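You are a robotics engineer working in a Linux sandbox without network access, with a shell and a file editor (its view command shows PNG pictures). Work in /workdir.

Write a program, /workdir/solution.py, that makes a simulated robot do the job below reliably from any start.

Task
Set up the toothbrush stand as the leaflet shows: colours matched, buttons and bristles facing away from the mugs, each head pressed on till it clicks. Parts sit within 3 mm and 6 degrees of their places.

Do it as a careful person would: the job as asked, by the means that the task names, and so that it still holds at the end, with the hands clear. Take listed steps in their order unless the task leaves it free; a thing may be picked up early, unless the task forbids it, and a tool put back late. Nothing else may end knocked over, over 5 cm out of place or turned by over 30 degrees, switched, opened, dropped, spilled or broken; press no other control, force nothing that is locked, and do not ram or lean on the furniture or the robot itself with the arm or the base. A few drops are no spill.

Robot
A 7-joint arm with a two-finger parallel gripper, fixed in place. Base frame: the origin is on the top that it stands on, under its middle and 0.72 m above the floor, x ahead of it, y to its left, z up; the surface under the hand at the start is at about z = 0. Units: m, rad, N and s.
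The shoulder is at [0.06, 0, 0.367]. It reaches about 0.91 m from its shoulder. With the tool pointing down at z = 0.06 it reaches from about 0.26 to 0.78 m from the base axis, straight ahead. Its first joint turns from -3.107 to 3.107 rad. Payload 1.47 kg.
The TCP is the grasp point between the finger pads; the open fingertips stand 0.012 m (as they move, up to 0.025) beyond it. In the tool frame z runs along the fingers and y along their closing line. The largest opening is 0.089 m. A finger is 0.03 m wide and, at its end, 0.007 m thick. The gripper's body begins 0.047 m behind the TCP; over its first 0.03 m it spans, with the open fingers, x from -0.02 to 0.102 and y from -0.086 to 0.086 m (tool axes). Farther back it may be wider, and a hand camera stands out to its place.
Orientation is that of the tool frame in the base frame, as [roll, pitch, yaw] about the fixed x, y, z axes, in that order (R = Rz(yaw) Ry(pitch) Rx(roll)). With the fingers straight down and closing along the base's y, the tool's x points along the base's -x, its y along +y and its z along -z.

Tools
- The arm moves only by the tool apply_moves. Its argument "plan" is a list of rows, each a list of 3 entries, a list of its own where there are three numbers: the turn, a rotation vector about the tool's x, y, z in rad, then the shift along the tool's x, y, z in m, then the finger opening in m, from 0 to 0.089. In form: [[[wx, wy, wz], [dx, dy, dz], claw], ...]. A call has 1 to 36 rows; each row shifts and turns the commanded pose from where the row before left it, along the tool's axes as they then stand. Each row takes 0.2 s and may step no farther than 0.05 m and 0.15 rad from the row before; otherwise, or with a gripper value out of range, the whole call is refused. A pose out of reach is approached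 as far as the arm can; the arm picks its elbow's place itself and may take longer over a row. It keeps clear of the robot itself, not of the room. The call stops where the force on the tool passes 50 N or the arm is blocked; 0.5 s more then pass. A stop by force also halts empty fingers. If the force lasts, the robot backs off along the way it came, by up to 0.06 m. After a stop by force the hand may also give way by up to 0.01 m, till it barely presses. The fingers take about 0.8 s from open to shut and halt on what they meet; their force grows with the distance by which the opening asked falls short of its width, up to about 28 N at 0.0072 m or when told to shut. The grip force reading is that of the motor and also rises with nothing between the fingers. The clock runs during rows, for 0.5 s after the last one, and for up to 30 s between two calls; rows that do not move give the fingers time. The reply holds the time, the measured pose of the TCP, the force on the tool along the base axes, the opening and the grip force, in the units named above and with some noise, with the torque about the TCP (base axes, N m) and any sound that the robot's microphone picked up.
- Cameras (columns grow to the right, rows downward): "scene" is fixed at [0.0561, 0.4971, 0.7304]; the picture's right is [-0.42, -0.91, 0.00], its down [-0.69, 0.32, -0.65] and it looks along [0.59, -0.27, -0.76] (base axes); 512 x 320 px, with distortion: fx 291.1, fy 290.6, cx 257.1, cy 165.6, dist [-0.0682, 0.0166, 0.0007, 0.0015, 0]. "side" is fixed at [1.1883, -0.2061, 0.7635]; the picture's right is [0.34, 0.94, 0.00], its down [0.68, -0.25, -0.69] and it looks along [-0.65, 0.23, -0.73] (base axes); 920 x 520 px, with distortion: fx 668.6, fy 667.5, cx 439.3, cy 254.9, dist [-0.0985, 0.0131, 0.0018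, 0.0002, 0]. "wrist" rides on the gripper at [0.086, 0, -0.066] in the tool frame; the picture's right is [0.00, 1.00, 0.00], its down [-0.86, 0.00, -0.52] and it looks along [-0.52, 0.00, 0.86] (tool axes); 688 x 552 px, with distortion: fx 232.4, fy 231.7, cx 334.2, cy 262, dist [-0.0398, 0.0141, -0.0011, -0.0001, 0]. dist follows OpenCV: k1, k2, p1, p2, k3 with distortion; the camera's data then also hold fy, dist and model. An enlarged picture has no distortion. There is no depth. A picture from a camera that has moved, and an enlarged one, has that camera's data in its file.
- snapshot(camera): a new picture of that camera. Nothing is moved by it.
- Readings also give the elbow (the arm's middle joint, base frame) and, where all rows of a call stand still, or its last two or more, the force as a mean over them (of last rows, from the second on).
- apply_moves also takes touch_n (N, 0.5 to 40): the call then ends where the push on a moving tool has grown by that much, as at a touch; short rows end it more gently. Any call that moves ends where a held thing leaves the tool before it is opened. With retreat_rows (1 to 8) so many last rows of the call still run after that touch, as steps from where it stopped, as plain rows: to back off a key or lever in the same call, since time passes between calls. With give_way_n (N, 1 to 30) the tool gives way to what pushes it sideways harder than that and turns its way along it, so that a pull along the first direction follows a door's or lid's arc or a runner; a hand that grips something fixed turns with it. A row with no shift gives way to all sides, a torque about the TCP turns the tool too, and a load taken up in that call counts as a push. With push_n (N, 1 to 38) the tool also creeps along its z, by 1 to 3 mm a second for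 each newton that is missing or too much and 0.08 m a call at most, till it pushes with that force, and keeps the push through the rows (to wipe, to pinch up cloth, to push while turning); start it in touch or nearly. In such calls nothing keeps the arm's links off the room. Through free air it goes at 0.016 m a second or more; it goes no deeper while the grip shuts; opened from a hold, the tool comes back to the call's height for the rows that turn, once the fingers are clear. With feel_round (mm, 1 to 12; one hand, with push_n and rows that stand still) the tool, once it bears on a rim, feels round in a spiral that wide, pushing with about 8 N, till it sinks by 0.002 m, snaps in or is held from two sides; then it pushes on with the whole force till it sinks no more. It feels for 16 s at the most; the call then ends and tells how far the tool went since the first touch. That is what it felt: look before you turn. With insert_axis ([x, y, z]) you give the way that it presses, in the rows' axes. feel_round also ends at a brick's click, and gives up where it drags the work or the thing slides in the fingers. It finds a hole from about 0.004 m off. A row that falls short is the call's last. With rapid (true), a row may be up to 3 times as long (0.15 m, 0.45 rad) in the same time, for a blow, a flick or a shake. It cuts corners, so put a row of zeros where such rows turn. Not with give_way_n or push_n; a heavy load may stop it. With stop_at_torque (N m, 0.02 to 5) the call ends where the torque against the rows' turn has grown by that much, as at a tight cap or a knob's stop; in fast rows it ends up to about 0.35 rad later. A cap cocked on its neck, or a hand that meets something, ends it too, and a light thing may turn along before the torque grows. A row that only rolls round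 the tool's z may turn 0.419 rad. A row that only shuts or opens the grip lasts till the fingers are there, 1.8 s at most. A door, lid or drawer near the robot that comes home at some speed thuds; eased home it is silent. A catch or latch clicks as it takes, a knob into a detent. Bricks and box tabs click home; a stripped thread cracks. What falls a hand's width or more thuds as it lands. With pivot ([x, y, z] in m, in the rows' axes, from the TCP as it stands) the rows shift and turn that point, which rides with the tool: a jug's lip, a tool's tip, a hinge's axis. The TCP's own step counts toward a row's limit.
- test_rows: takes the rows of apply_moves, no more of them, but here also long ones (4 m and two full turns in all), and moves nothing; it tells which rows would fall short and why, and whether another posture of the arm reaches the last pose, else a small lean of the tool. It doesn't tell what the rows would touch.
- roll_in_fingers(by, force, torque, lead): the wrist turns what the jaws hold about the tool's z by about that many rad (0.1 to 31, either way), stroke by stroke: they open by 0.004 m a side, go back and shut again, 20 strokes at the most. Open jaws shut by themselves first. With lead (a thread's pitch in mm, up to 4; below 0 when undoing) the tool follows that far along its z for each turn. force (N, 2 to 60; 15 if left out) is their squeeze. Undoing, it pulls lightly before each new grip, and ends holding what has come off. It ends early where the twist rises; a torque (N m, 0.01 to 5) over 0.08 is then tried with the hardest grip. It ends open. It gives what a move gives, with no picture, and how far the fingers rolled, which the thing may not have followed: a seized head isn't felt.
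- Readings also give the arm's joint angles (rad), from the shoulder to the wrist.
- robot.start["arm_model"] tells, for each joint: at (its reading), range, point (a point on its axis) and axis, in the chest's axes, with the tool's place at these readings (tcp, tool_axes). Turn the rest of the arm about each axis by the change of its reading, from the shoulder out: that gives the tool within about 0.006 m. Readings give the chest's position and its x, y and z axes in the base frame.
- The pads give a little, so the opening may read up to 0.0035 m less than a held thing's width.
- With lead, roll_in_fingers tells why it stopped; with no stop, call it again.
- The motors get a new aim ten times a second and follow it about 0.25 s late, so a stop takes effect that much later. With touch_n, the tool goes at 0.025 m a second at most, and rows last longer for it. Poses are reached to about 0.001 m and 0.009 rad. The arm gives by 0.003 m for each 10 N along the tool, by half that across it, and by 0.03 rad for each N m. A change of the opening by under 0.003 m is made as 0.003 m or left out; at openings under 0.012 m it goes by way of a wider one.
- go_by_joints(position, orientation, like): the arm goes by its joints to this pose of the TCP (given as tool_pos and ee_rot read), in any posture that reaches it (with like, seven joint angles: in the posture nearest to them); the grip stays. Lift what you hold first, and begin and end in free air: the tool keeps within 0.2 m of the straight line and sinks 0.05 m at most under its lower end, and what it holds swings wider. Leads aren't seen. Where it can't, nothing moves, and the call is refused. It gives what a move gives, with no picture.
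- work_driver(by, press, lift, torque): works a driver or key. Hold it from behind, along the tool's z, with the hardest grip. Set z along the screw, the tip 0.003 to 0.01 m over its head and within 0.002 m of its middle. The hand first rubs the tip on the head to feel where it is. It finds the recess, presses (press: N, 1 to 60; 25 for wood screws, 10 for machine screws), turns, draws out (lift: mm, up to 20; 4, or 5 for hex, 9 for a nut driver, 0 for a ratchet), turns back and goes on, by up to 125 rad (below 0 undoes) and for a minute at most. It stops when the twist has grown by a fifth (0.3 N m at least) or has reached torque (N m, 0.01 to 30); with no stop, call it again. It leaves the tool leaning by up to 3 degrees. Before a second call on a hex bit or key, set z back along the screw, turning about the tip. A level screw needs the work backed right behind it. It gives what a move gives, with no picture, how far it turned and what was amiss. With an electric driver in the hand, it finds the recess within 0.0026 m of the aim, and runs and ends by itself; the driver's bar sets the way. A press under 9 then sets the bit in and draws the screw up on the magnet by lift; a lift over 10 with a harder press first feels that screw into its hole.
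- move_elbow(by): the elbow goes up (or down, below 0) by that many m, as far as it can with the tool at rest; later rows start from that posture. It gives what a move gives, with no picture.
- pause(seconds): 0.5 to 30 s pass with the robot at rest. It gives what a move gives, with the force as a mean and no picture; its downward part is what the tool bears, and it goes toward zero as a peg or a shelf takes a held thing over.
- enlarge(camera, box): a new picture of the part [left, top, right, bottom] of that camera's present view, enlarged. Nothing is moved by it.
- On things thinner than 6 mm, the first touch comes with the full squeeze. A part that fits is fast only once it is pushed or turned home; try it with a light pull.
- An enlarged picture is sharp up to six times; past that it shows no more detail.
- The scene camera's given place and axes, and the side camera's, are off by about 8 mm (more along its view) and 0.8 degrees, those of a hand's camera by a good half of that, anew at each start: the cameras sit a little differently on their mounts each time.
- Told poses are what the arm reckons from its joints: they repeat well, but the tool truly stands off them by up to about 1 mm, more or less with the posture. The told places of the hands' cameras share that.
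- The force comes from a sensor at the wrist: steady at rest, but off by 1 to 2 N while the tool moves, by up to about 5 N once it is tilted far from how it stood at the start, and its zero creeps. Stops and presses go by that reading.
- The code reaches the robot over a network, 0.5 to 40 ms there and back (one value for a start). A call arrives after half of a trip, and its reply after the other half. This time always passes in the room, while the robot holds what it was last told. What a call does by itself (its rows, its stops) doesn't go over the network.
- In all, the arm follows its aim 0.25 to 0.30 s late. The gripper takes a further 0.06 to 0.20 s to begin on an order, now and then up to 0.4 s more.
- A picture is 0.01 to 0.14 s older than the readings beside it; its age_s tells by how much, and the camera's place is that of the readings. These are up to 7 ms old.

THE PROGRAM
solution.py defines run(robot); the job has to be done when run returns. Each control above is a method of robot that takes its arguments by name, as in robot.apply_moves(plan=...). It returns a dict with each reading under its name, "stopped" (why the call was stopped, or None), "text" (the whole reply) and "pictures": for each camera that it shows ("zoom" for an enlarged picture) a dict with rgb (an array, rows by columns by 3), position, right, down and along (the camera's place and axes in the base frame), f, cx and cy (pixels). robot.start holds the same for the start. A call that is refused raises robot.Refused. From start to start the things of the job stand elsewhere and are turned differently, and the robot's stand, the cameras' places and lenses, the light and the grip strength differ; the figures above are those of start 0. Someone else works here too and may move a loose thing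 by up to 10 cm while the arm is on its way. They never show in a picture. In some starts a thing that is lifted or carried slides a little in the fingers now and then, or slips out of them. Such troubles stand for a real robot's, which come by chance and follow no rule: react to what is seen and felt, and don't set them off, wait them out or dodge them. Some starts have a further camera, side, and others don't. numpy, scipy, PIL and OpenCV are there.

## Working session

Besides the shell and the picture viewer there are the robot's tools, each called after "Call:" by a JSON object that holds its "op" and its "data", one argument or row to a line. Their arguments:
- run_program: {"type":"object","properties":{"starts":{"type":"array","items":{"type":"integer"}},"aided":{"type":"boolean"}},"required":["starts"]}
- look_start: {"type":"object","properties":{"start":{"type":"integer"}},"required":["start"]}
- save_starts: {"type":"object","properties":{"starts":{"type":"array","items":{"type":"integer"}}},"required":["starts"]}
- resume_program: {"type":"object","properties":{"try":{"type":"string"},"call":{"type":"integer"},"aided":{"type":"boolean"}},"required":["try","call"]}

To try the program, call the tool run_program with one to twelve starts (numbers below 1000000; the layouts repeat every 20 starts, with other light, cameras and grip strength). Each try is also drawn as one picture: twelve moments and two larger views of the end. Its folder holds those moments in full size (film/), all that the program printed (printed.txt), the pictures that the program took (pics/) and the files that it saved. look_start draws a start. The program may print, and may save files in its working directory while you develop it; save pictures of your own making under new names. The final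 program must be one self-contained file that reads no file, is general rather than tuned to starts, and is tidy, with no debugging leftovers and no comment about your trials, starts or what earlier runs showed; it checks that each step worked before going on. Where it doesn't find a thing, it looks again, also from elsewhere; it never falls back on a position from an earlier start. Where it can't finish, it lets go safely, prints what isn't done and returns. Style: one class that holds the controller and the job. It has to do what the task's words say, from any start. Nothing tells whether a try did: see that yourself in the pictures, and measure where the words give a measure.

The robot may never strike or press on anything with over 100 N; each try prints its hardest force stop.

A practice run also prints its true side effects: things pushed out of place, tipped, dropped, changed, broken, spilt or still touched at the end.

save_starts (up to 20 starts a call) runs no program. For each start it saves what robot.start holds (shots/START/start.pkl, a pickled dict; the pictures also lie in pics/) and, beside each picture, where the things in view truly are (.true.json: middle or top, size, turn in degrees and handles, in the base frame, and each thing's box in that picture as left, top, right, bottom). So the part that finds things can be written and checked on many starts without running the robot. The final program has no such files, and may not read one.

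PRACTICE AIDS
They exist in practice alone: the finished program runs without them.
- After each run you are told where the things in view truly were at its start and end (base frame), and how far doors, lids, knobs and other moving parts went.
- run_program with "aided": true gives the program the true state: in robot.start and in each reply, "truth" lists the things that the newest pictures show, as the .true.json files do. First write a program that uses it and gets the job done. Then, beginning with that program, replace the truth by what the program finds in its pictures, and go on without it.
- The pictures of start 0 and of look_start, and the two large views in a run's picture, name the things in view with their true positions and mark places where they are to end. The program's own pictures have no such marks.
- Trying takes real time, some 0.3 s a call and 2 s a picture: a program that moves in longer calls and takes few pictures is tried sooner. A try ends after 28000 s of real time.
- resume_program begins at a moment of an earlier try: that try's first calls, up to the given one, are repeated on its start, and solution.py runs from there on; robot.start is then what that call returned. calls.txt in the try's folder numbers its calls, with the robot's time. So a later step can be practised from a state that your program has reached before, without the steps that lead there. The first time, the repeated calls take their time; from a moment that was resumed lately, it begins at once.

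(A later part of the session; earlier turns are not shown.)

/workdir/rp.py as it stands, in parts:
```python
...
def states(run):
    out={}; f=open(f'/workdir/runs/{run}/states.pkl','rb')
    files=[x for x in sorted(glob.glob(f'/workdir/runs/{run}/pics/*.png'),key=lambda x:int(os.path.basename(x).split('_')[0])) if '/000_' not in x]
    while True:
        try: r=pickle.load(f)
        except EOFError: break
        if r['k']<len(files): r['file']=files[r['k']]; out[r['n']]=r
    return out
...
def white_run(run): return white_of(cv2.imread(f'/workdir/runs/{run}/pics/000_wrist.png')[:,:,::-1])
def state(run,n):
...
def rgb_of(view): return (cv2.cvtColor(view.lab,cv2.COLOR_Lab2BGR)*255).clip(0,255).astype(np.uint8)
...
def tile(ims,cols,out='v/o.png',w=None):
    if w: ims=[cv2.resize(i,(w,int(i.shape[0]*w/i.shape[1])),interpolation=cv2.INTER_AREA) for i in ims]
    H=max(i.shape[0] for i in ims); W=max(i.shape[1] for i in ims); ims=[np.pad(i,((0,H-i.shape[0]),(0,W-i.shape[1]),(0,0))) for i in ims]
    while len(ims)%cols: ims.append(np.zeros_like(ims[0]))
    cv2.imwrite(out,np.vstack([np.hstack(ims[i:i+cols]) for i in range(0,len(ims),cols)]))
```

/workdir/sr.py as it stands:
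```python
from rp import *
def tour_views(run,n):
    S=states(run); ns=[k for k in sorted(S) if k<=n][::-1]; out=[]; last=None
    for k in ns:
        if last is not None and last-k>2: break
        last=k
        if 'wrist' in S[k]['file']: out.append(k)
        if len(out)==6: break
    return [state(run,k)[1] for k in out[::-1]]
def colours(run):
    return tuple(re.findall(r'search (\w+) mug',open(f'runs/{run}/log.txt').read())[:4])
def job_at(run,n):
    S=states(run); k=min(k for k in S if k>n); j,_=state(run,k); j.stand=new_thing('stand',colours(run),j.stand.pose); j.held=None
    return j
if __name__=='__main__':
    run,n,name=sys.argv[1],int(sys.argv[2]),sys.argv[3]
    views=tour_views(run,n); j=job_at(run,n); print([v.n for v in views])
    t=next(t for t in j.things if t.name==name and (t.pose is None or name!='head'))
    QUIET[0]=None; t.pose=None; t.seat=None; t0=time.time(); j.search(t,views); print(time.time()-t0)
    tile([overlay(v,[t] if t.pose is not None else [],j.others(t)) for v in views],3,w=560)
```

```bash
cd /workdir && grep -v "  >" runs/016_start414/log.txt | sed -n 1,85p | cut -c1-170; python - <<'E'
from sr import *
S=states('016_start414'); print([(k,os.path.basename(S[k]['file'])) for k in sorted(S)[:14]])
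ims=[rgb_of(state('016_start414',k)[1])[::-1,::-1] for k in sorted(S)[:14] if 'wrist' in S[k]['file']][:6]
tile([np.ascontiguousarray(i) for i in ims],3,w=560)
E
```

```text
[29|c19] stand 0.26484375
[29|c19] cal [-2.7  -4.61 -7.38] [ 0.07  0.13 -0.27] (487.5,-22.8,26.0) yaw 135.2 tilt 0.0 0.7585937500000001
[29|c19]   .    cand blue mug None 1.62 (657.0,-282.4,8.0) yaw -0.0 tilt 0.0
[29|c19]   .    cand blue mug None 1.62 (657.0,-282.4,8.0) yaw -0.0 tilt 0.0
[29|c19]   .    cand blue mug None 1.62 (657.0,-282.3,8.0) yaw -0.0 tilt 0.0
[29|c19] search blue mug None 1.62 (657.0,-282.3,8.0) yaw -0.0 tilt 0.0
[29|c19]   .    cand pink mug None 1.79 (553.8,-233.3,8.0) yaw 0.0 tilt 0.0
[29|c19]   .    cand pink mug None 0.73 (463.8,-89.9,8.0) yaw -0.0 tilt 0.0
[29|c19]   .    cand pink mug None 1.79 (553.8,-233.3,8.0) yaw 0.0 tilt 0.0
[29|c19] search pink mug None 1.79 (553.8,-233.3,8.0) yaw 0.0 tilt 0.0
[29|c19]   .    cand green mug None 1.63 (716.8,-212.0,8.0) yaw -0.0 tilt 0.0
[29|c19]   .    cand green mug None 1.63 (716.8,-212.0,8.0) yaw -0.0 tilt 0.0
[29|c19]   .    cand green mug None 0.35 (437.0,-47.2,8.0) yaw -0.0 tilt 0.0
[29|c19] search green mug None 1.63 (716.8,-212.0,8.0) yaw -0.0 tilt 0.0
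[29|c19]   .    cand yellow mug None 1.71 (620.8,-165.8,8.0) yaw -0.0 tilt 0.0
[29|c19]   .    cand yellow mug None 0.26 (369.2,17.0,8.0) yaw -0.0 tilt 0.0
[29|c19]   .    cand yellow mug None 1.71 (620.8,-165.8,8.0) yaw -0.0 tilt 0.0
[29|c19] search yellow mug None 1.71 (620.8,-165.8,8.0) yaw -0.0 tilt 0.0
[29|c19]   .    cand blue handle None 1.28 (244.9,73.5,8.0) yaw 141.7 tilt 0.0
[29|c19]   .    cand blue handle None 0.38 (331.4,-233.7,8.0) yaw 92.3 tilt 0.0
[29|c19] search blue handle None 1.28 (244.9,73.5,8.0) yaw 141.7 tilt 0.0
[29|c19]   .    cand pink handle None 0.58 (462.1,-381.6,8.0) yaw 121.9 tilt 0.0
[29|c19]   .    cand pink handle None 0.57 (404.1,-285.7,8.0) yaw 135.0 tilt 0.0
[29|c19]   .    cand pink handle None 0.72 (81.4,44.4,8.0) yaw 82.3 tilt 0.0
[29|c19]   .    cand pink handle pink 0.53 (512.3,-47.3,25.9) yaw -141.7 tilt 1.5
[29|c19]   .    cand pink handle None 0.43 (395.6,-257.9,1.8) yaw 177.8 tilt 56.6
[29|c19]   .    cand pink handle None 0.38 (429.0,-330.6,41.6) yaw -18.9 tilt 89.3
[29|c19]   .    cand pink handle None 0.42 (415.4,-325.1,43.0) yaw 173.4 tilt 105.9
[29|c19]   .    cand pink handle None 0.35 (428.2,-318.9,48.9) yaw 32.9 tilt 104.0
[29|c19]   .    cand pink handle None 0.43 (397.8,-330.3,30.9) yaw 76.6 tilt 100.1
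[29|c19]   .    cand pink handle None 0.39 (489.7,-416.2,55.4) yaw -19.7 tilt 100.5
[29|c19] search pink handle None 0.75 None
[29|c19]   .    cand green handle None 1.08 (304.8,133.8,8.0) yaw 151.3 tilt 0.0
[29|c19]   .    cand green handle None 0.28 (240.2,-160.5,8.0) yaw 55.1 tilt 0.0
[29|c19]   .    cand green handle None 0.28 (300.4,-209.1,8.0) yaw 64.5 tilt 0.0
[29|c19] search green handle None 1.08 (304.8,133.8,8.0) yaw 151.3 tilt 0.0
[29|c19]   .    cand yellow handle None 1.18 (248.1,189.9,8.0) yaw 117.9 tilt 0.0
[29|c19]   .    cand yellow handle None 0.25 (433.4,126.0,8.0) yaw 12.8 tilt 0.0
[29|c19]   .    cand yellow handle None 0.26 (223.2,-140.0,8.0) yaw 22.7 tilt 0.0
[29|c19] search yellow handle None 1.18 (248.1,189.9,8.0) yaw 117.9 tilt 0.0
[29|c19]   .    cand blue ring None 1.89 (585.3,23.0,8.0) yaw -0.0 tilt 0.0
[29|c19] search blue ring None 1.89 (585.3,23.0,8.0) yaw -0.0 tilt 0.0
[29|c19]   .    cand pink ring None 1.75 (483.2,210.1,8.0) yaw 0.0 tilt 0.0
[29|c19]   .    cand pink ring None 0.48 (43.5,86.9,8.0) yaw 0.0 tilt 0.0
[29|c19]   .    cand pink ring None 0.47 (43.8,65.3,8.0) yaw 0.0 tilt 0.0
[29|c19] search pink ring None 1.75 (483.2,210.1,8.0) yaw 0.0 tilt 0.0
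[29|c19]   .    cand green ring None 1.86 (585.1,83.9,8.0) yaw -0.0 tilt 0.0
[29|c19] search green ring None 1.86 (585.1,83.9,8.0) yaw -0.0 tilt 0.0
[29|c19]   .    cand yellow ring None 1.91 (424.7,131.5,8.0) yaw -0.0 tilt 0.0
[29|c19] search yellow ring None 1.91 (424.7,131.5,8.0) yaw -0.0 tilt 0.0
[29|c19]   .    cand tube None 1.01 (444.9,267.9,8.0) yaw 138.1 tilt 0.0
[29|c19]   .    cand tube cup 0.19 (331.0,50.6,25.8) yaw -126.1 tilt 1.3
[29|c19]   .    cand tube None 1.02 (445.1,267.8,8.0) yaw 137.3 tilt 0.0
[29|c19]   .    cand tube None 0.49 (443.1,267.9,5.4) yaw 80.0 tilt 14.1
[29|c19]   .    cand tube None 0.3 (453.1,248.7,2.7) yaw 89.4 tilt 50.9
[29|c19]   .    cand tube None 0.26 (452.6,259.4,10.3) yaw 103.0 tilt 65.8
[29|c19]   .    cand tube None 0.3 (455.6,244.2,3.9) yaw 135.9 tilt 73.4
[29|c19]   .    cand tube None 0.87 (445.5,267.7,8.0) yaw -9.4 tilt 0.0
[29|c19] search tube None 1.02 (445.1,267.8,8.0) yaw 137.3 tilt 0.0
[29|c19]   .    cand head None 0.29 (182.0,193.2,8.0) yaw -31.3 tilt 0.0
[29|c19]   .    cand head None 0.35 (467.1,290.3,8.0) yaw 159.1 tilt 0.0
[29|c19]   .    cand head None 0.8 (680.3,-55.6,8.0) yaw 146.8 tilt 0.0
[29|c19]   .    cand head None 0.46 (617.2,-378.9,7.8) yaw 0.5 tilt 81.6
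[29|c19]   .    cand head None 0.36 (223.1,-95.6,62.6) yaw -140.7 tilt 91.5
[29|c19]   .    cand head None 0.68 (215.6,-103.2,69.1) yaw 51.3 tilt 150.4
[29|c19]   .    cand head None 0.58 (396.9,-251.1,20.3) yaw 102.7 tilt 83.9
[29|c19]   .    cand head None 0.28 (632.8,-367.0,5.3) yaw 127.0 tilt 62.7
[29|c19]   .    cand head None 0.3 (392.1,-250.0,16.1) yaw 97.4 tilt 51.0
[29|c19] search head None 0.8 (680.3,-55.6,8.0) yaw 146.8 tilt 0.0
[29|c19]   .    cand head None 0.29 (182.0,193.2,8.0) yaw -31.3 tilt 0.0
[29|c19]   .    cand head None 0.35 (467.1,290.3,8.0) yaw 159.1 tilt 0.0
[29|c19]   .    cand head None 0.86 (637.5,-13.2,8.0) yaw 117.5 tilt 0.0
[29|c19]   .    cand head None 0.46 (617.2,-378.9,7.8) yaw 0.5 tilt 81.6
[29|c19]   .    cand head None 0.36 (223.1,-95.6,62.6) yaw -140.7 tilt 91.5
[29|c19]   .    cand head None 0.68 (215.6,-103.2,69.1) yaw 51.3 tilt 150.4
[29|c19]   .    cand head None 0.58 (396.9,-251.1,20.3) yaw 102.7 tilt 83.9
[29|c19]   .    cand head None 0.28 (632.8,-367.0,5.3) yaw 127.0 tilt 62.7
[29|c19]   .    cand head None 0.3 (392.1,-250.0,16.1) yaw 97.4 tilt 51.0
[29|c19] search head None 0.86 (637.5,-13.2,8.0) yaw 117.5 tilt 0.0
[29|c19]   .    cand head None 0.29 (182.0,193.2,8.0) yaw -31.3 tilt 0.0
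[29|c19]   .    cand head None 0.35 (467.1,290.3,8.0) yaw 159.1 tilt 0.0
[29|c19]   .    cand head None 0.31 (501.2,255.1,8.0) yaw 141.4 tilt 0.0
[29|c19]   .    cand head None 0.46 (617.2,-378.9,7.8) yaw 0.5 tilt 81.6
[29|c19]   .    cand head None 0.36 (223.1,-95.6,62.6) yaw -140.7 tilt 91.5
[29|c19]   .    cand head None 0.68 (215.6,-103.2,69.1) yaw 51.3 tilt 150.4
[(3, '005_wrist.png'), (5, '008_wrist.png'), (6, '009_zoom.png'), (8, '011_wrist.png'), (10, '014_wrist.png'), (11, '015_zoom.png'), (13, '017_wrist.png'), (14, '018_zoom.png'), (16, '021_wrist.png'), (17, '022_zoom.png'), (19, '024_wrist.png'), (21, '027_wrist.png'), (22, '028_zoom.png'), (24, '030_wrist.png')]
```

View /workdir/v/o.png

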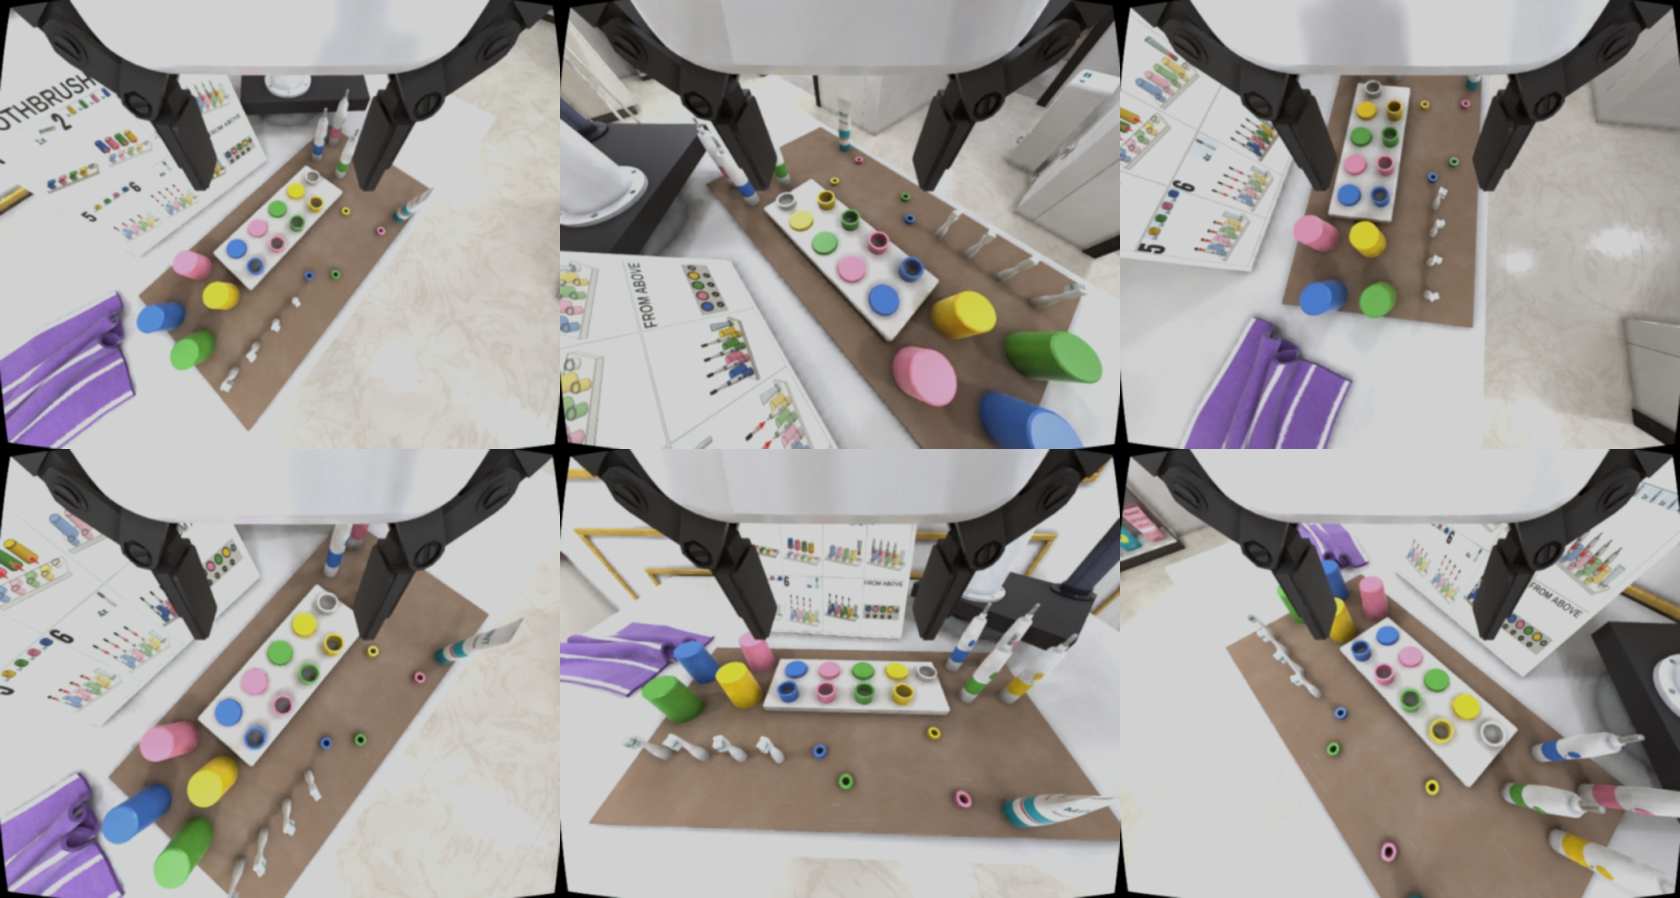

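```bash
cd /workdir && diff src_016/b_vision.py src/b_vision.py; cat sv.py; cat t35.py | head -30
```

```text
from sr import *
for run in sys.argv[1:]:
    S=states(run); ns=[k for k in sorted(S) if not S[k]['things']]
    j,first=state(run,ns[0]); j.correction=np.eye(4)
    views=[state(run,k)[1] for k in ns]
    close=[v for v in views if 'zoom' in S[v.n]['file']]; wide=[v for v in views if 'zoom' not in S[v.n]['file']]
    sc,pose,order=find_stand(wide[0],0.026); j.stand=new_thing('stand',order,pose); j.surveyed=pose; j.things=[]
    QUIET[0]=False; j.calibrate(close); QUIET[0]=True
    for v in wide: v.pose=v.told@j.correction
    j.things=[new_thing(k,c) for k in ("mug","handle","ring") for c in order]+[new_thing('tube',None)]+[new_thing('head',None) for _ in ROW]
    for t in j.things: j.search(t,wide)
    print(run,round(sc,2),[None if t.pose is None else round(quality(wide,t,j.others(t)),1) for t in j.things],flush=True)
from sr import *
ims=[]
for run,n in (('016_start415',420),('016_start403',358)):
    j,v=state(run,n); j.stand=new_thing('stand',colours(run),j.stand.pose)
    t=min([t for t in j.things if t.kind=='head' and t.seat],key=lambda t:np.linalg.norm(t.pose[:2,3]-j.tool[:2,3]))
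    seat=j.seat_pose('head',t.seat); others=j.others(t); R=[]
    for gap in (4,8,12):
        for a in (4,8,12):
            for side in range(0,360,30):
                tip=frame(None,UP*(19-gap)*MM); t.pose=raised(seat,gap*MM)@tip@frame(turn(turn(UP*side*DEG)@[a*DEG,0,0]))@inverse(tip)
                s=fit([v],t,SEATED*[1.5,1.5,2,1.5,1.5,1],others,reach=3*MM); R.append((s,gap,a,side,t.pose))
    R.sort(key=lambda r:-r[0])
    for r in R[:8]: print(round(r[0],2),r[1:4],dbg_diff(r[4],seat))
    t.pose=R[0][4]; ims.append(overlay(v,[t],others))
tile(ims,2,w=688)
```

```bash
cd /workdir && timeout 500 python sv.py 016_start414 016_start413 016_start411 && python - <<'E'
from sr import *
run='016_start414'; print(white_run(run))
ims=[]
for k in (5,13,16):
    j,v=state(run,k); im=rgb_of(v); raw=cv2.imread(states(run)[k]['file'])
    m=np.zeros_like(im); m[v.masks['white']]=(255,255,255)
    for p,c in dict(blue=(255,0,0),pink=(180,100,255),green=(0,200,0),yellow=(0,255,255),teal=(200,200,0)).items(): m[v.masks[p]]=c
    ims+= [raw[::-1,::-1].copy(), m[::-1,::-1].copy()]
    print(np.percentile(raw.reshape(-1,3),[5,25,50,75,95],axis=0).T)
tile(ims[0::2]+ims[1::2],3,w=620)
E
```

```text
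cal [-2.79 -4.47 -7.43] [ 0.09  0.14 -0.28] (487.5,-22.8,26.0) yaw 135.2 tilt 0.0 0.9953124999999999
016_start414 1.0 [1.9, 1.6, 1.8, 1.6, 1.7, 1.6, 1.6, 1.6, 1.8, 1.6, 1.8, 1.8, 1.4, 1.5, 1.4, 1.3, 1.1]
cal [-1.43  2.49  2.5 ] [-0.5   0.05 -0.06] (487.8,-92.5,26.0) yaw 135.2 tilt 0.0 1.0
016_start413 1.0 [1.8, 1.4, 1.7, 1.6, 1.5, 1.4, 1.6, 1.5, 1.8, 1.3, 1.8, 1.7, 1.4, 1.3, 1.3, 1.2, 0.9]
cal [-3.11  1.38 -4.19] [-0.42  0.    0.09] (488.2,47.5,26.0) yaw 135.2 tilt 0.0 0.99765625
016_start411 0.92 [1.7, 1.3, 1.7, 1.6, 1.6, 1.5, 1.6, 1.4, 1.8, 1.5, 1.8, 1.8, 1.3, 1.4, 1.4, 1.3, 1.1]
[1.2166 0.9749 0.8086]
[[ 28.  72. 130. 159. 195.]
 [ 38.  99. 161. 192. 235.]
 [ 50. 139. 203. 243. 255.]]
[[ 33.  79. 150. 173. 208.]
 [ 43. 111. 179. 207. 250.]
 [ 55. 161. 226. 253. 255.]]
[[ 34.  83. 149. 184. 209.]
 [ 45. 114. 179. 223. 254.]
 [ 59. 164. 226. 255. 255.]]
```

View /workdir/v/o.png

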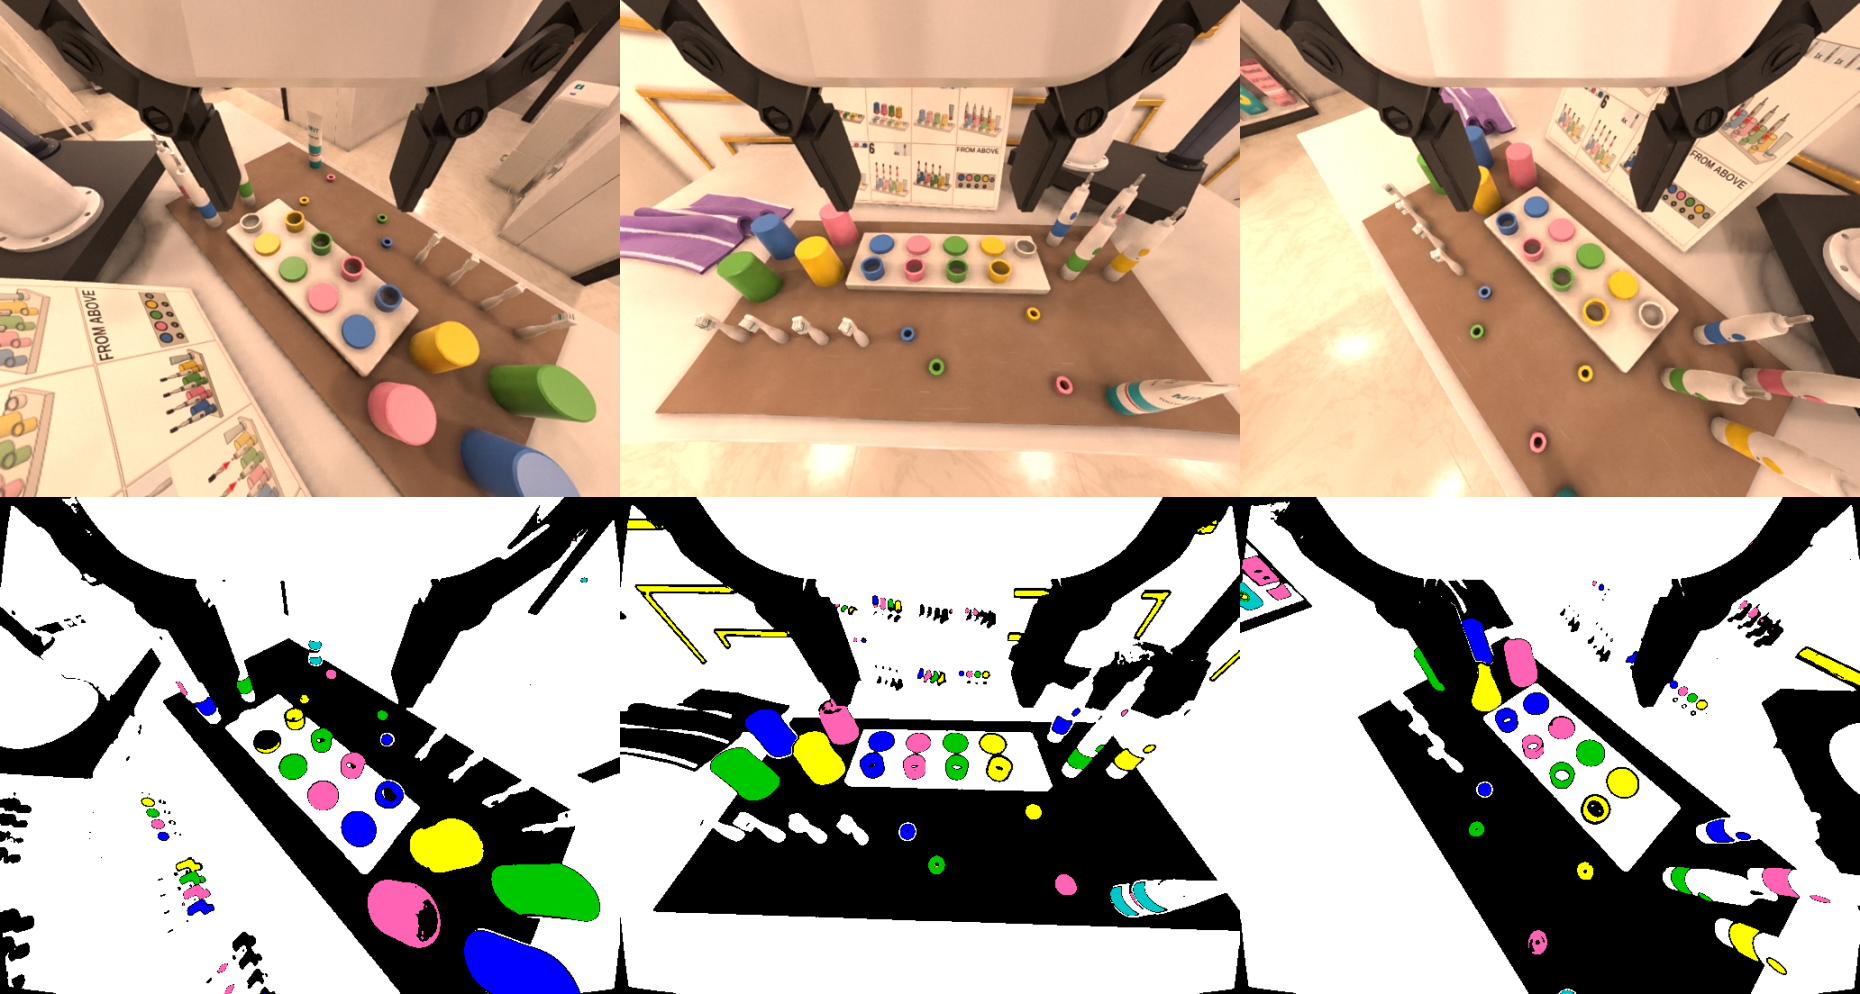

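```bash
cd /workdir && grep -A9 "^def white_of" runs/016_start414/solution.py; grep -n "SETBACK\|PLAN pink mug" runs/016_start414/log.txt | cut -c1-150; awk 'NR>=1' runs/016_start414/log.txt | grep -n "" | grep -v "cand\|still there\|search head\|search tube" | awk -F: '$1>1100' | grep -B22 -A8 "no clear way" | cut -c1-230
```

```text
def white_of(rgb):
    """The colour cast of a picture, from its bright and nearly grey pixels."""
    pixels = rgb[::3, ::3].reshape(-1, 3).astype(float) + 1
    level = pixels.mean(1)
    pixels = pixels[(np.ptp(pixels, axis=1) < 0.25 * level) & (level > np.median(level)) & (level < 245)]
    return np.median(pixels / pixels.mean(1, keepdims=True), axis=0) if len(pixels) else np.ones(3)


def make_view(picture, white):
    """A picture without distortion or colour cast, with its camera's told pose."""
258:[166|c71] PLAN pink mug pink 0.0 lean -0.0 heading 75 (466.6,-93.6,26.0) yaw 30.2 tilt 0.0
269:[214|c81] SETBACK the pink mug slipped out of the fingers
481:[452|c185] SETBACK the tube did not stay in its place
571:[581|c225] SETBACK the tube is not where it was
1110:[1098|c474] PLAN pink mug None 0.9 lean -1.2 heading 134 (557.5,-250.3,36.4) yaw 70.9 tilt 93.2
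1132:[1157|c493] PLAN pink mug None 0.9 lean -1.1 heading 134 (680.0,-130.0,8.0) yaw 116.0 tilt 0.0
1154:[1185|c512] PLAN pink mug pink 0.4 lean -0.0 heading 330 (466.6,-93.6,26.0) yaw 120.2 tilt 0.0
1156:[1185|c512] SETBACK no clear way for the hand
1158:[1196|c513] PLAN pink mug pink 0.4 lean -0.0 heading 330 (466.6,-93.6,26.0) yaw 120.2 tilt 0.0
1204:[1291|c570] SETBACK the move was stopped: stopped in row 3: the force on the tool passed its limit at 57 N (the readings are from after the stop)
1134:[1161|c496]   > 4  [0.596, -0.2329, 0.1145] F [0.1, 0.0, 0.0] w 0.0688 0.0 q [-0.2, 1.0, -0.1, 1.2, -0.3, 1.4, -0.6] 
1135:[1161|c497] sight pink mug 1.84 (558.2,-251.0,36.7) yaw 71.1 tilt 93.3 d[0.3, 0.1, 0.1] r[0.1, -0.1, 0.1]
1136:[1162|c498]   > 2  [0.5975, -0.2324, 0.1155] F [0.6, -0.3, -0.1] w 0.0688 0.0 q [-0.2, 1.0, -0.1, 1.2, -0.3, 1.4, -0.6] 
1137:[1166|c499]   > 19 {'touch_n': 5} [0.5967, -0.2324, 0.0458] F [0.3, 0.0, 0.1] w 0.0688 0.1 q [-0.2, 1.1, -0.1, 1.2, -0.3, 1.3, -0.6] 
1138:[1166|c500] sight pink mug 1.71 (558.0,-250.9,36.3) yaw 71.2 tilt 93.6 d[-0.2, 0.1, -0.3] r[-0.1, 0.2, 0.1]
1139:[1168|c501]   > 3  [0.5967, -0.2323, 0.0459] F [0.3, -0.1, 0.4] w 0.0548 27.3 q [-0.2, 1.1, -0.1, 1.1, -0.3, 1.3, -0.6] 
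1140:[1170|c502]   > 5  [0.5966, -0.2323, 0.068] F [0.4, -0.2, -0.3] w 0.0548 27.6 q [-0.2, 1.1, -0.1, 1.2, -0.3, 1.3, -0.6] 
1141:[1170|c503] load pink mug 1.65 1.65 (557.6,-250.2,57.7) yaw 72.1 tilt 93.3 change d[0.4, -0.8, 0.7] r[2.0, 0.2, 0.0]
1142:[1175|c504]   > 26  [0.6751, -0.1426, 0.078] F [1.1, 1.3, -0.8] w 0.0548 27.2 q [-1.1, 1.4, 0.9, 1.3, 0.2, 1.0, -2.0]  the forearm leant on something, up to 21 N
1143:[1175|c504] elbow 0.05032294754737021
1144:[1177|c505] load pink mug 1.32 1.32 (681.0,-131.6,34.2) yaw 116.3 tilt 0.1 change d[-1.5, 0.5, 0.1] r[0.1, 0.1, 0.0]
1145:[1179|c506]   > 6  [0.6745, -0.1404, 0.0563] F [1.3, 1.1, -1.3] w 0.0548 27.2 q [-0.8, 1.3, 0.3, 1.2, 0.8, 1.2, -2.3] 
1146:[1179|c507] load pink mug 1.36 1.36 (679.3,-129.1,12.2) yaw 115.9 tilt 0.3 change d[-0.4, -0.2, 0.2] r[0.0, -0.4, 0.0]
1147:[1180|c508]   > 2  [0.6748, -0.1421, 0.0558] F [0.9, 1.0, -1.0] w 0.0548 28.0 q [-0.8, 1.3, 0.4, 1.2, 0.8, 1.2, -2.3] 
1148:[1181|c509]   > 7 {'touch_n': 4} [0.6759, -0.1413, 0.0515] F [0.9, 0.6, -0.3] w 0.0548 27.6 q [-0.8, 1.3, 0.3, 1.2, 0.8, 1.2, -2.3] stopped in row 6: TOUCH
1149:[1181|c509] entry d[0.8, 0.2, -0.5] r[-0.3, 0.1, -0.2]
1150:[1181|c509] down d[0.8, 0.2, -0.5] r[-0.3, 0.1, -0.2]
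1151:[1183|c510]   > 3  [0.6749, -0.1409, 0.0515] F [1.1, 0.6, -0.6] w 0.0636 0.0 q [-0.8, 1.3, 0.3, 1.2, 0.8, 1.2, -2.3] 
1152:[1185|c511]   > 9  [0.6754, -0.1406, 0.1248] F [1.2, 1.2, -1.0] w 0.0636 0.2 q [-0.8, 1.1, 0.4, 1.3, 0.8, 1.2, -2.3] 
1153:[1185|c512] sight pink mug 1.68 (680.5,-129.9,8.0) yaw 115.9 tilt 0.0 d[-0.2, 0.2, -0.0] r[-0.0, -0.0, 0.0]
1154:[1185|c512] PLAN pink mug pink 0.4 lean -0.0 heading 330 (466.6,-93.6,26.0) yaw 120.2 tilt 0.0
1155:[1185|c512] detour
1156:[1185|c512] SETBACK no clear way for the hand
1157:[1196|c513]   > 12  [0.6746, -0.1419, 0.2249] F [1.3, 1.0, -0.8] w 0.0676 0.0 q [-0.8, 0.9, 0.4, 1.4, 0.8, 1.3, -2.2] 
1158:[1196|c513] PLAN pink mug pink 0.4 lean -0.0 heading 330 (466.6,-93.6,26.0) yaw 120.2 tilt 0.0
1159:[1211|c514]   > 34  [0.6808, -0.13, 0.2847] F [0.0, -0.3, -0.1] w 0.0676 0.0 q [0.2, 0.7, -0.6, 1.3, 0.4, 1.3, 1.2] 
1160:[1214|c516]   > 9  [0.6809, -0.1297, 0.1262] F [0.6, 0.1, 0.1] w 0.0676 0.1 q [0.2, 0.9, -0.5, 1.5, 0.5, 0.9, 1.2] 
1161:[1214|c517] sight pink mug 1.61 (681.1,-129.9,8.0) yaw 115.9 tilt 0.0 d[0.5, -0.1, 0.0] r[-0.0, -0.0, 0.0]
1162:[1215|c518]   > 2  [0.681, -0.1302, 0.1265] F [0.6, -0.2, -0.1] w 0.0676 0.0 q [0.2, 0.9, -0.5, 1.5, 0.5, 0.9, 1.2] 
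1163:[1218|c519]   > 15 {'touch_n': 5} [0.6808, -0.1299, 0.0741] F [0.2, -0.4, 0.3] w 0.0676 0.0 q [0.2, 1.0, -0.5, 1.4, 0.5, 0.9, 1.1] 
1164:[1218|c520] sight pink mug 1.62 (681.3,-130.2,8.0) yaw 115.9 tilt 0.0 d[0.2, -0.3, -0.0] r[0.0, 0.0, -0.0]
```

```bash
cd /workdir && sed -n '1106,1133p;1185,1215p' runs/016_start414/log.txt | grep -v "cand\|still there" | cut -c1-260; grep -l "leant" runs/01[3456]*/log.txt; grep -h "leant" runs/01[3456]*/log.txt | cut -c1-220
```

```text
[1098|c474] search head None 0.75 None
[1098|c474] PLAN pink mug None 0.9 lean -1.2 heading 134 (557.5,-250.3,36.4) yaw 70.9 tilt 93.2
[1134|c475]   > 23  [0.6073, -0.2265, 0.1644] F [0.3, 0.5, -0.2] w 0.0688 0.0 q [-0.3, 1.0, -0.1, 1.0, 0.0, 1.6, -0.1] 
[1135|c476]   > 4  [0.608, -0.227, 0.115] F [0.2, 0.4, -0.1] w 0.0688 0.1 q [-0.3, 1.1, -0.1, 1.0, 0.0, 1.5, -0.1] 
[1135|c477] sight pink mug 1.84 (570.2,-212.7,36.5) yaw 25.9 tilt 93.6 d[0.5, 0.6, 0.0] r[0.1, 0.4, 0.0]
[1136|c478]   > 2  [0.608, -0.2268, 0.1149] F [0.5, 0.3, -0.4] w 0.0688 0.1 q [-0.3, 1.1, -0.1, 1.0, 0.0, 1.5, -0.1] 
[1141|c479]   > 19 {'touch_n': 5} [0.608, -0.227, 0.0462] F [0.2, 0.4, -0.2] w 0.0688 0.1 q [-0.4, 1.2, -0.1, 0.9, 0.1, 1.4, -0.1] 
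[1141|c480] sight pink mug 1.77 (570.1,-212.7,36.0) yaw 25.9 tilt 93.4 d[-0.2, -0.0, -0.5] r[-0.1, -0.2, -0.0]
[1143|c481]   > 3  [0.6079, -0.227, 0.0462] F [0.3, 0.3, 0.0] w 0.0548 27.8 q [-0.4, 1.2, -0.1, 0.9, 0.1, 1.4, -0.1] 
[1144|c482]   > 5  [0.6074, -0.2268, 0.0679] F [0.5, 0.8, -0.4] w 0.0548 27.6 q [-0.4, 1.2, -0.1, 1.0, 0.0, 1.4, -0.1] 
[1144|c483] load pink mug 1.75 1.75 (569.7,-212.5,57.4) yaw 26.1 tilt 93.3 change d[0.2, -0.1, 0.2] r[0.2, 0.1, 0.0]
[1147|c484]   > 13  [0.5951, -0.2338, 0.0691] F [0.0, 0.1, -0.4] w 0.0548 28.0 q [-0.3, 1.0, -0.1, 1.3, -0.3, 1.2, -0.6] 
[1147|c485] load pink mug 1.73 1.73 (558.5,-251.0,58.8) yaw 70.7 tilt 93.2 change d[-0.1, 0.5, -0.1] r[-0.4, 0.1, -0.0]
[1149|c486]   > 6  [0.5941, -0.233, 0.0523] F [0.4, 0.2, -0.3] w 0.0548 27.6 q [-0.3, 1.0, -0.1, 1.3, -0.3, 1.1, -0.6] 
[1149|c487] load pink mug 1.71 1.71 (557.7,-250.0,41.8) yaw 70.7 tilt 93.3 change d[0.3, -0.1, 0.1] r[0.1, -0.1, 0.0]
[1150|c488]   > 3  [0.5942, -0.2335, 0.0501] F [0.6, 0.0, -0.2] w 0.0548 27.9 q [-0.3, 1.0, -0.0, 1.3, -0.2, 1.2, -0.6] 
[1152|c489]   > 6 {'touch_n': 4} [0.594, -0.2335, 0.0463] F [0.6, 0.2, 0.2] w 0.0548 27.8 q [-0.3, 1.0, -0.0, 1.3, -0.3, 1.1, -0.6] 
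[1152|c489] entry d[0.0, 0.0, -0.7] r[0.1, -0.2, 0.1]
[1153|c490]   > 4 {'touch_n': 4} [0.5943, -0.2336, 0.046] F [0.8, 0.2, 0.6] w 0.0548 27.7 q [-0.3, 1.0, -0.1, 1.3, -0.3, 1.1, -0.6] stopped in row 3: TOUCH
[1153|c490] down d[0.3, -0.1, -1.0] r[0.1, -0.1, 0.1]
[1155|c491]   > 3  [0.5943, -0.2336, 0.046] F [0.6, 0.1, -0.2] w 0.0656 0.1 q [-0.3, 1.0, -0.1, 1.3, -0.3, 1.1, -0.6] 
[1157|c492]   > 8  [0.5937, -0.234, 0.1132] F [0.5, -0.1, 0.0] w 0.0656 0.1 q [-0.3, 0.9, -0.0, 1.3, -0.2, 1.2, -0.6] 
[1157|c493] sight pink mug 1.84 (557.9,-251.1,36.6) yaw 71.0 tilt 93.4 d[0.0, -0.7, 1.3] r[-0.1, 0.3, -0.0]
[1157|c493] PLAN pink mug None 0.9 lean -1.1 heading 134 (680.0,-130.0,8.0) yaw 116.0 tilt 0.0
[1160|c494]   > 8  [0.5973, -0.2321, 0.1714] F [0.3, -0.1, 0.1] w 0.0688 0.1 q [-0.2, 0.9, -0.1, 1.2, -0.3, 1.5, -0.6] 
[1254|c543]   > 14  [0.5625, 0.0558, 0.26] F [0.4, -0.7, -0.4] w 0.0888 0.1 q [0.9, 0.4, -0.8, 1.9, 0.2, 1.1, -0.8] 
[1257|c546]   > 13  [0.4703, 0.029, 0.2599] F [0.3, -0.1, -0.3] w 0.0888 0.0 q [0.9, -0.2, -0.9, 2.4, -0.0, 0.9, -1.5] 
[1261|c549]   > 14  [0.4718, 0.2039, 0.2691] F [0.7, -0.7, -0.2] w 0.0888 0.0 q [1.0, 0.0, -0.6, 2.2, 0.0, 0.9, -0.3] 
[1261|c550] stand 0.47997111216683597
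[1261|c550] cal [-0. -0. -0.] [ 0. -0. -0.] (487.5,-22.9,26.0) yaw 135.2 tilt 0.0 0.4867740557860742
[1263|c551]   > 5  [0.4715, 0.2044, 0.368] F [0.1, -0.3, -0.4] w 0.0888 0.1 q [1.0, -0.1, -0.5, 2.0, -0.0, 1.2, -0.2] 
[1266|c552]   > 2  [0.5582, -0.0252, 0.3685] F [0.3, -0.6, -0.1] w 0.0888 0.2 q [-0.0, -0.1, -0.0, 2.1, -0.0, 0.9, 0.0] 
[1267|c554]   > 2  [0.5582, -0.0252, 0.3685] F [0.0, -0.4, -0.1] w 0.0888 0.0 q [-0.0, -0.1, -0.0, 2.1, -0.0, 0.9, 0.0] 
[1268|c555]   > 2  [0.5626, -0.0301, 0.3683] F [0.5, -0.3, 0.0] w 0.0888 0.1 q [-0.0, -0.1, -0.0, 2.0, -0.0, 0.9, 0.0] 
[1270|c557]   > 2  [0.5626, -0.0302, 0.3683] F [0.5, -0.2, 0.0] w 0.0888 0.1 q [-0.0, -0.1, -0.0, 2.0, -0.0, 0.9, 0.0] 
[1271|c558]   > 2  [0.5708, -0.0279, 0.3683] F [0.6, -0.1, -0.3] w 0.0888 0.0 q [-0.0, -0.0, -0.0, 2.0, 0.0, 1.0, -0.0] 
[1272|c560]   > 2  [0.5709, -0.028, 0.3683] F [0.6, -0.3, -0.2] w 0.0888 0.1 q [-0.0, -0.0, -0.0, 2.0, 0.0, 1.0, -0.0] 
[1274|c561]   > 2  [0.5885, -0.0003, 0.3424] F [0.3, -0.6, -0.3] w 0.0888 0.0 q [0.0, 0.0, -0.0, 2.0, 0.0, 0.9, 0.0] 
[1275|c563]   > 2  [0.5885, -0.0003, 0.3425] F [0.3, -0.3, -0.4] w 0.0888 0.0 q [0.0, 0.0, -0.0, 2.0, 0.0, 0.9, 0.0] 
[1279|c564]   > 2  [0.399, -0.4056, 0.3428] F [0.4, -0.6, 0.1] w 0.0888 0.0 q [-0.7, 0.0, -0.1, 2.0, 0.0, 0.9, -0.0] 
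[1280|c566]   > 2  [0.3991, -0.4055, 0.3427] F [0.6, -0.7, 0.0] w 0.0888 0.3 q [-0.7, 0.0, -0.1, 2.0, 0.0, 0.9, -0.0] 
[1286|c567]   > 2  [0.3998, 0.4066, 0.3427] F [0.5, 0.2, -0.1] w 0.0888 0.1 q [0.7, 0.0, 0.2, 2.0, -0.0, 0.9, 0.0] 
[1287|c569]   > 2  [0.3995, 0.4068, 0.3427] F [0.5, 0.3, -0.2] w 0.0888 0.1 q [0.7, 0.0, 0.2, 2.0, -0.0, 0.9, 0.0] 
[1291|c570]   > 6  [0.1436, -0.4761, 0.353] F [1.6, 3.3, 0.4] w 0.0872 1.5 q [-1.4, -0.1, -0.0, 2.1, -0.1, 1.0, 0.2] stopped in row 3: the force on the tool passed its limit at 57 N (the readings are from after the stop); the commanded pose is now the measured
[1291|c570] SETBACK the move was stopped: stopped in row 3: the force on the tool passed its limit at 57 N (the readings are from after the stop); the commanded pose is now the measured one
[1292|c571]   > 2  [0.1465, -0.476, 0.3513] F [5.6, 2.2, -0.3] w 0.088 0.0 q [-1.4, -0.1, -0.0, 2.1, -0.1, 1.0, 0.2]  stops so far: 2, the hardest at 76 N
[1299|c572]   > 32  [0.4602, -0.1155, 0.2648] F [0.1, -0.2, -0.3] w 0.0888 0.0 q [-0.9, -0.1, 0.6, 2.3, 0.1, 0.9, 1.2]  stops so far: 2, the hardest at 76 N
[1303|c575]   > 16  [0.6673, -0.1149, 0.2877] F [0.4, -1.1, -0.1] w 0.0888 0.1 q [-0.7, 0.4, 0.7, 1.8, -0.6, 0.8, 0.9]  stops so far: 2, the hardest at 76 N
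[1307|c577]   > 16  [0.4655, -0.0361, 0.2605] F [0.7, -0.4, -0.1] w 0.0888 0.0 q [-0.6, -0.4, 0.6, 2.7, 0.5, 0.4, -0.4]  stops so far: 2, the hardest at 76 N
[1310|c580]   > 14  [0.5618, 0.0545, 0.2593] F [0.5, -0.4, 0.1] w 0.0888 0.2 q [-0.5, 0.4, 0.7, 1.9, -0.3, 1.2, -0.4]  stops so far: 2, the hardest at 76 N
[1314|c583]   > 13  [0.4704, 0.0283, 0.2603] F [0.8, 0.3, 0.0] w 0.0888 0.0 q [-0.7, -0.1, 0.7, 2.4, 0.2, 0.9, -1.8]  stops so far: 2, the hardest at 76 N
[1317|c586]   > 14  [0.4727, 0.2037, 0.2675] F [0.5, -0.6, -0.1] w 0.0888 0.0 q [-0.6, 0.1, 1.1, 2.2, -0.1, 0.9, -0.2]  stops so far: 2, the hardest at 76 N
[1317|c587] stand 0.4669916406158781
[1317|c587] cal [ 0.  0. -0.] [-0. -0. -0.] (487.6,-22.6,26.0) yaw 135.2 tilt 0.0 0.5014943060025864
runs/015_start317/log.txt
runs/015_start319/log.txt
runs/016_start403/log.txt
runs/016_start414/log.txt
[1854|c994]   > 3  [0.7189, -0.1205, 0.0392] F [1.6, -2.3, -0.9] w 0.0135 27.9 q [-0.8, 1.5, 0.7, 0.9, 0.3, 1.1, -2.0]  the forearm leant on something, up to 16 N stops so far: 3, the hardest at 52 N
[905|c502]   > 27  [0.2112, 0.0608, 0.3193] F [0.6, 0.8, -0.9] w 0.0889 0.0 q [0.6, -1.4, -0.0, 2.9, -0.1, 1.5, 0.9] stopped in row 15: the arm was blocked (forearm on something outside); the commanded pose is now the me
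[914|c507]   > 27  [0.2103, 0.0613, 0.3192] F [0.5, 0.6, -0.9] w 0.0889 0.1 q [0.5, -1.4, 0.0, 2.9, -0.1, 1.5, 0.9] stopped in row 15: the arm was blocked; the commanded pose is now the measured one the forearm leant on 
[923|c512]   > 27  [0.2007, 0.0547, 0.3197] F [0.9, 0.4, -0.8] w 0.0889 0.1 q [0.5, -1.5, 0.0, 2.9, -0.1, 1.6, 0.8] stopped in row 15: the arm was blocked (forearm on something outside); the commanded pose is now the mea
[924|c513]   > 2  [0.2007, 0.0546, 0.3198] F [0.4, 0.6, -0.8] w 0.0889 0.0 q [0.5, -1.5, 0.0, 2.9, -0.1, 1.6, 0.8]  the forearm leant on something, up to 15 N hardest press of base, trunk or arm so far: 66 N stops so far
[927|c514]   > 14  [0.2974, -0.0451, 0.2593] F [0.3, 0.9, -0.8] w 0.0889 0.1 q [-0.0, -0.8, -0.2, 2.9, -0.1, 1.1, 1.2]  the forearm leant on something, up to 13 N hardest press of base, trunk or arm so far: 66 N stops so
[932|c517]   > 26  [0.2118, 0.0605, 0.3184] F [0.7, 0.5, -0.6] w 0.0889 0.0 q [0.5, -1.4, -0.0, 2.9, -0.1, 1.5, 0.9] stopped in row 15: the arm was blocked (forearm on something outside); the commanded pose is now the me
[711|c408]   > 12  [0.3065, -0.354, 0.3205] F [-0.4, 0.4, -0.3] w 0.0888 0.0 q [1.1, -1.6, -1.0, 2.1, -1.4, 2.2, -3.1] stopped in row 4: the arm was blocked (forearm on something outside); the commanded pose is now the m
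[714|c410]   > 12  [0.3049, -0.3562, 0.3425] F [-0.4, 0.3, -0.4] w 0.0888 0.0 q [1.1, -1.6, -0.9, 2.0, -1.4, 2.3, -3.1] stopped in row 4: the arm was blocked (forearm on something outside); the commanded pose is now the 
[716|c412]   > 13  [0.3035, -0.3577, 0.3454] F [-0.5, 0.5, -0.4] w 0.0888 0.1 q [1.2, -1.7, -0.9, 2.0, -1.4, 2.3, -3.1] stopped in row 4: the arm was blocked (forearm on something outside); the commanded pose is now the 
[719|c414]   > 13  [0.3024, -0.3599, 0.351] F [-0.5, 0.2, -0.4] w 0.0888 0.0 q [1.2, -1.7, -0.9, 2.0, -1.5, 2.3, -3.1] stopped in row 4: the arm was blocked (forearm on something outside); the commanded pose is now the m
[1175|c504]   > 26  [0.6751, -0.1426, 0.078] F [1.1, 1.3, -0.8] w 0.0548 27.2 q [-1.1, 1.4, 0.9, 1.3, 0.2, 1.0, -2.0]  the forearm leant on something, up to 21 N
```

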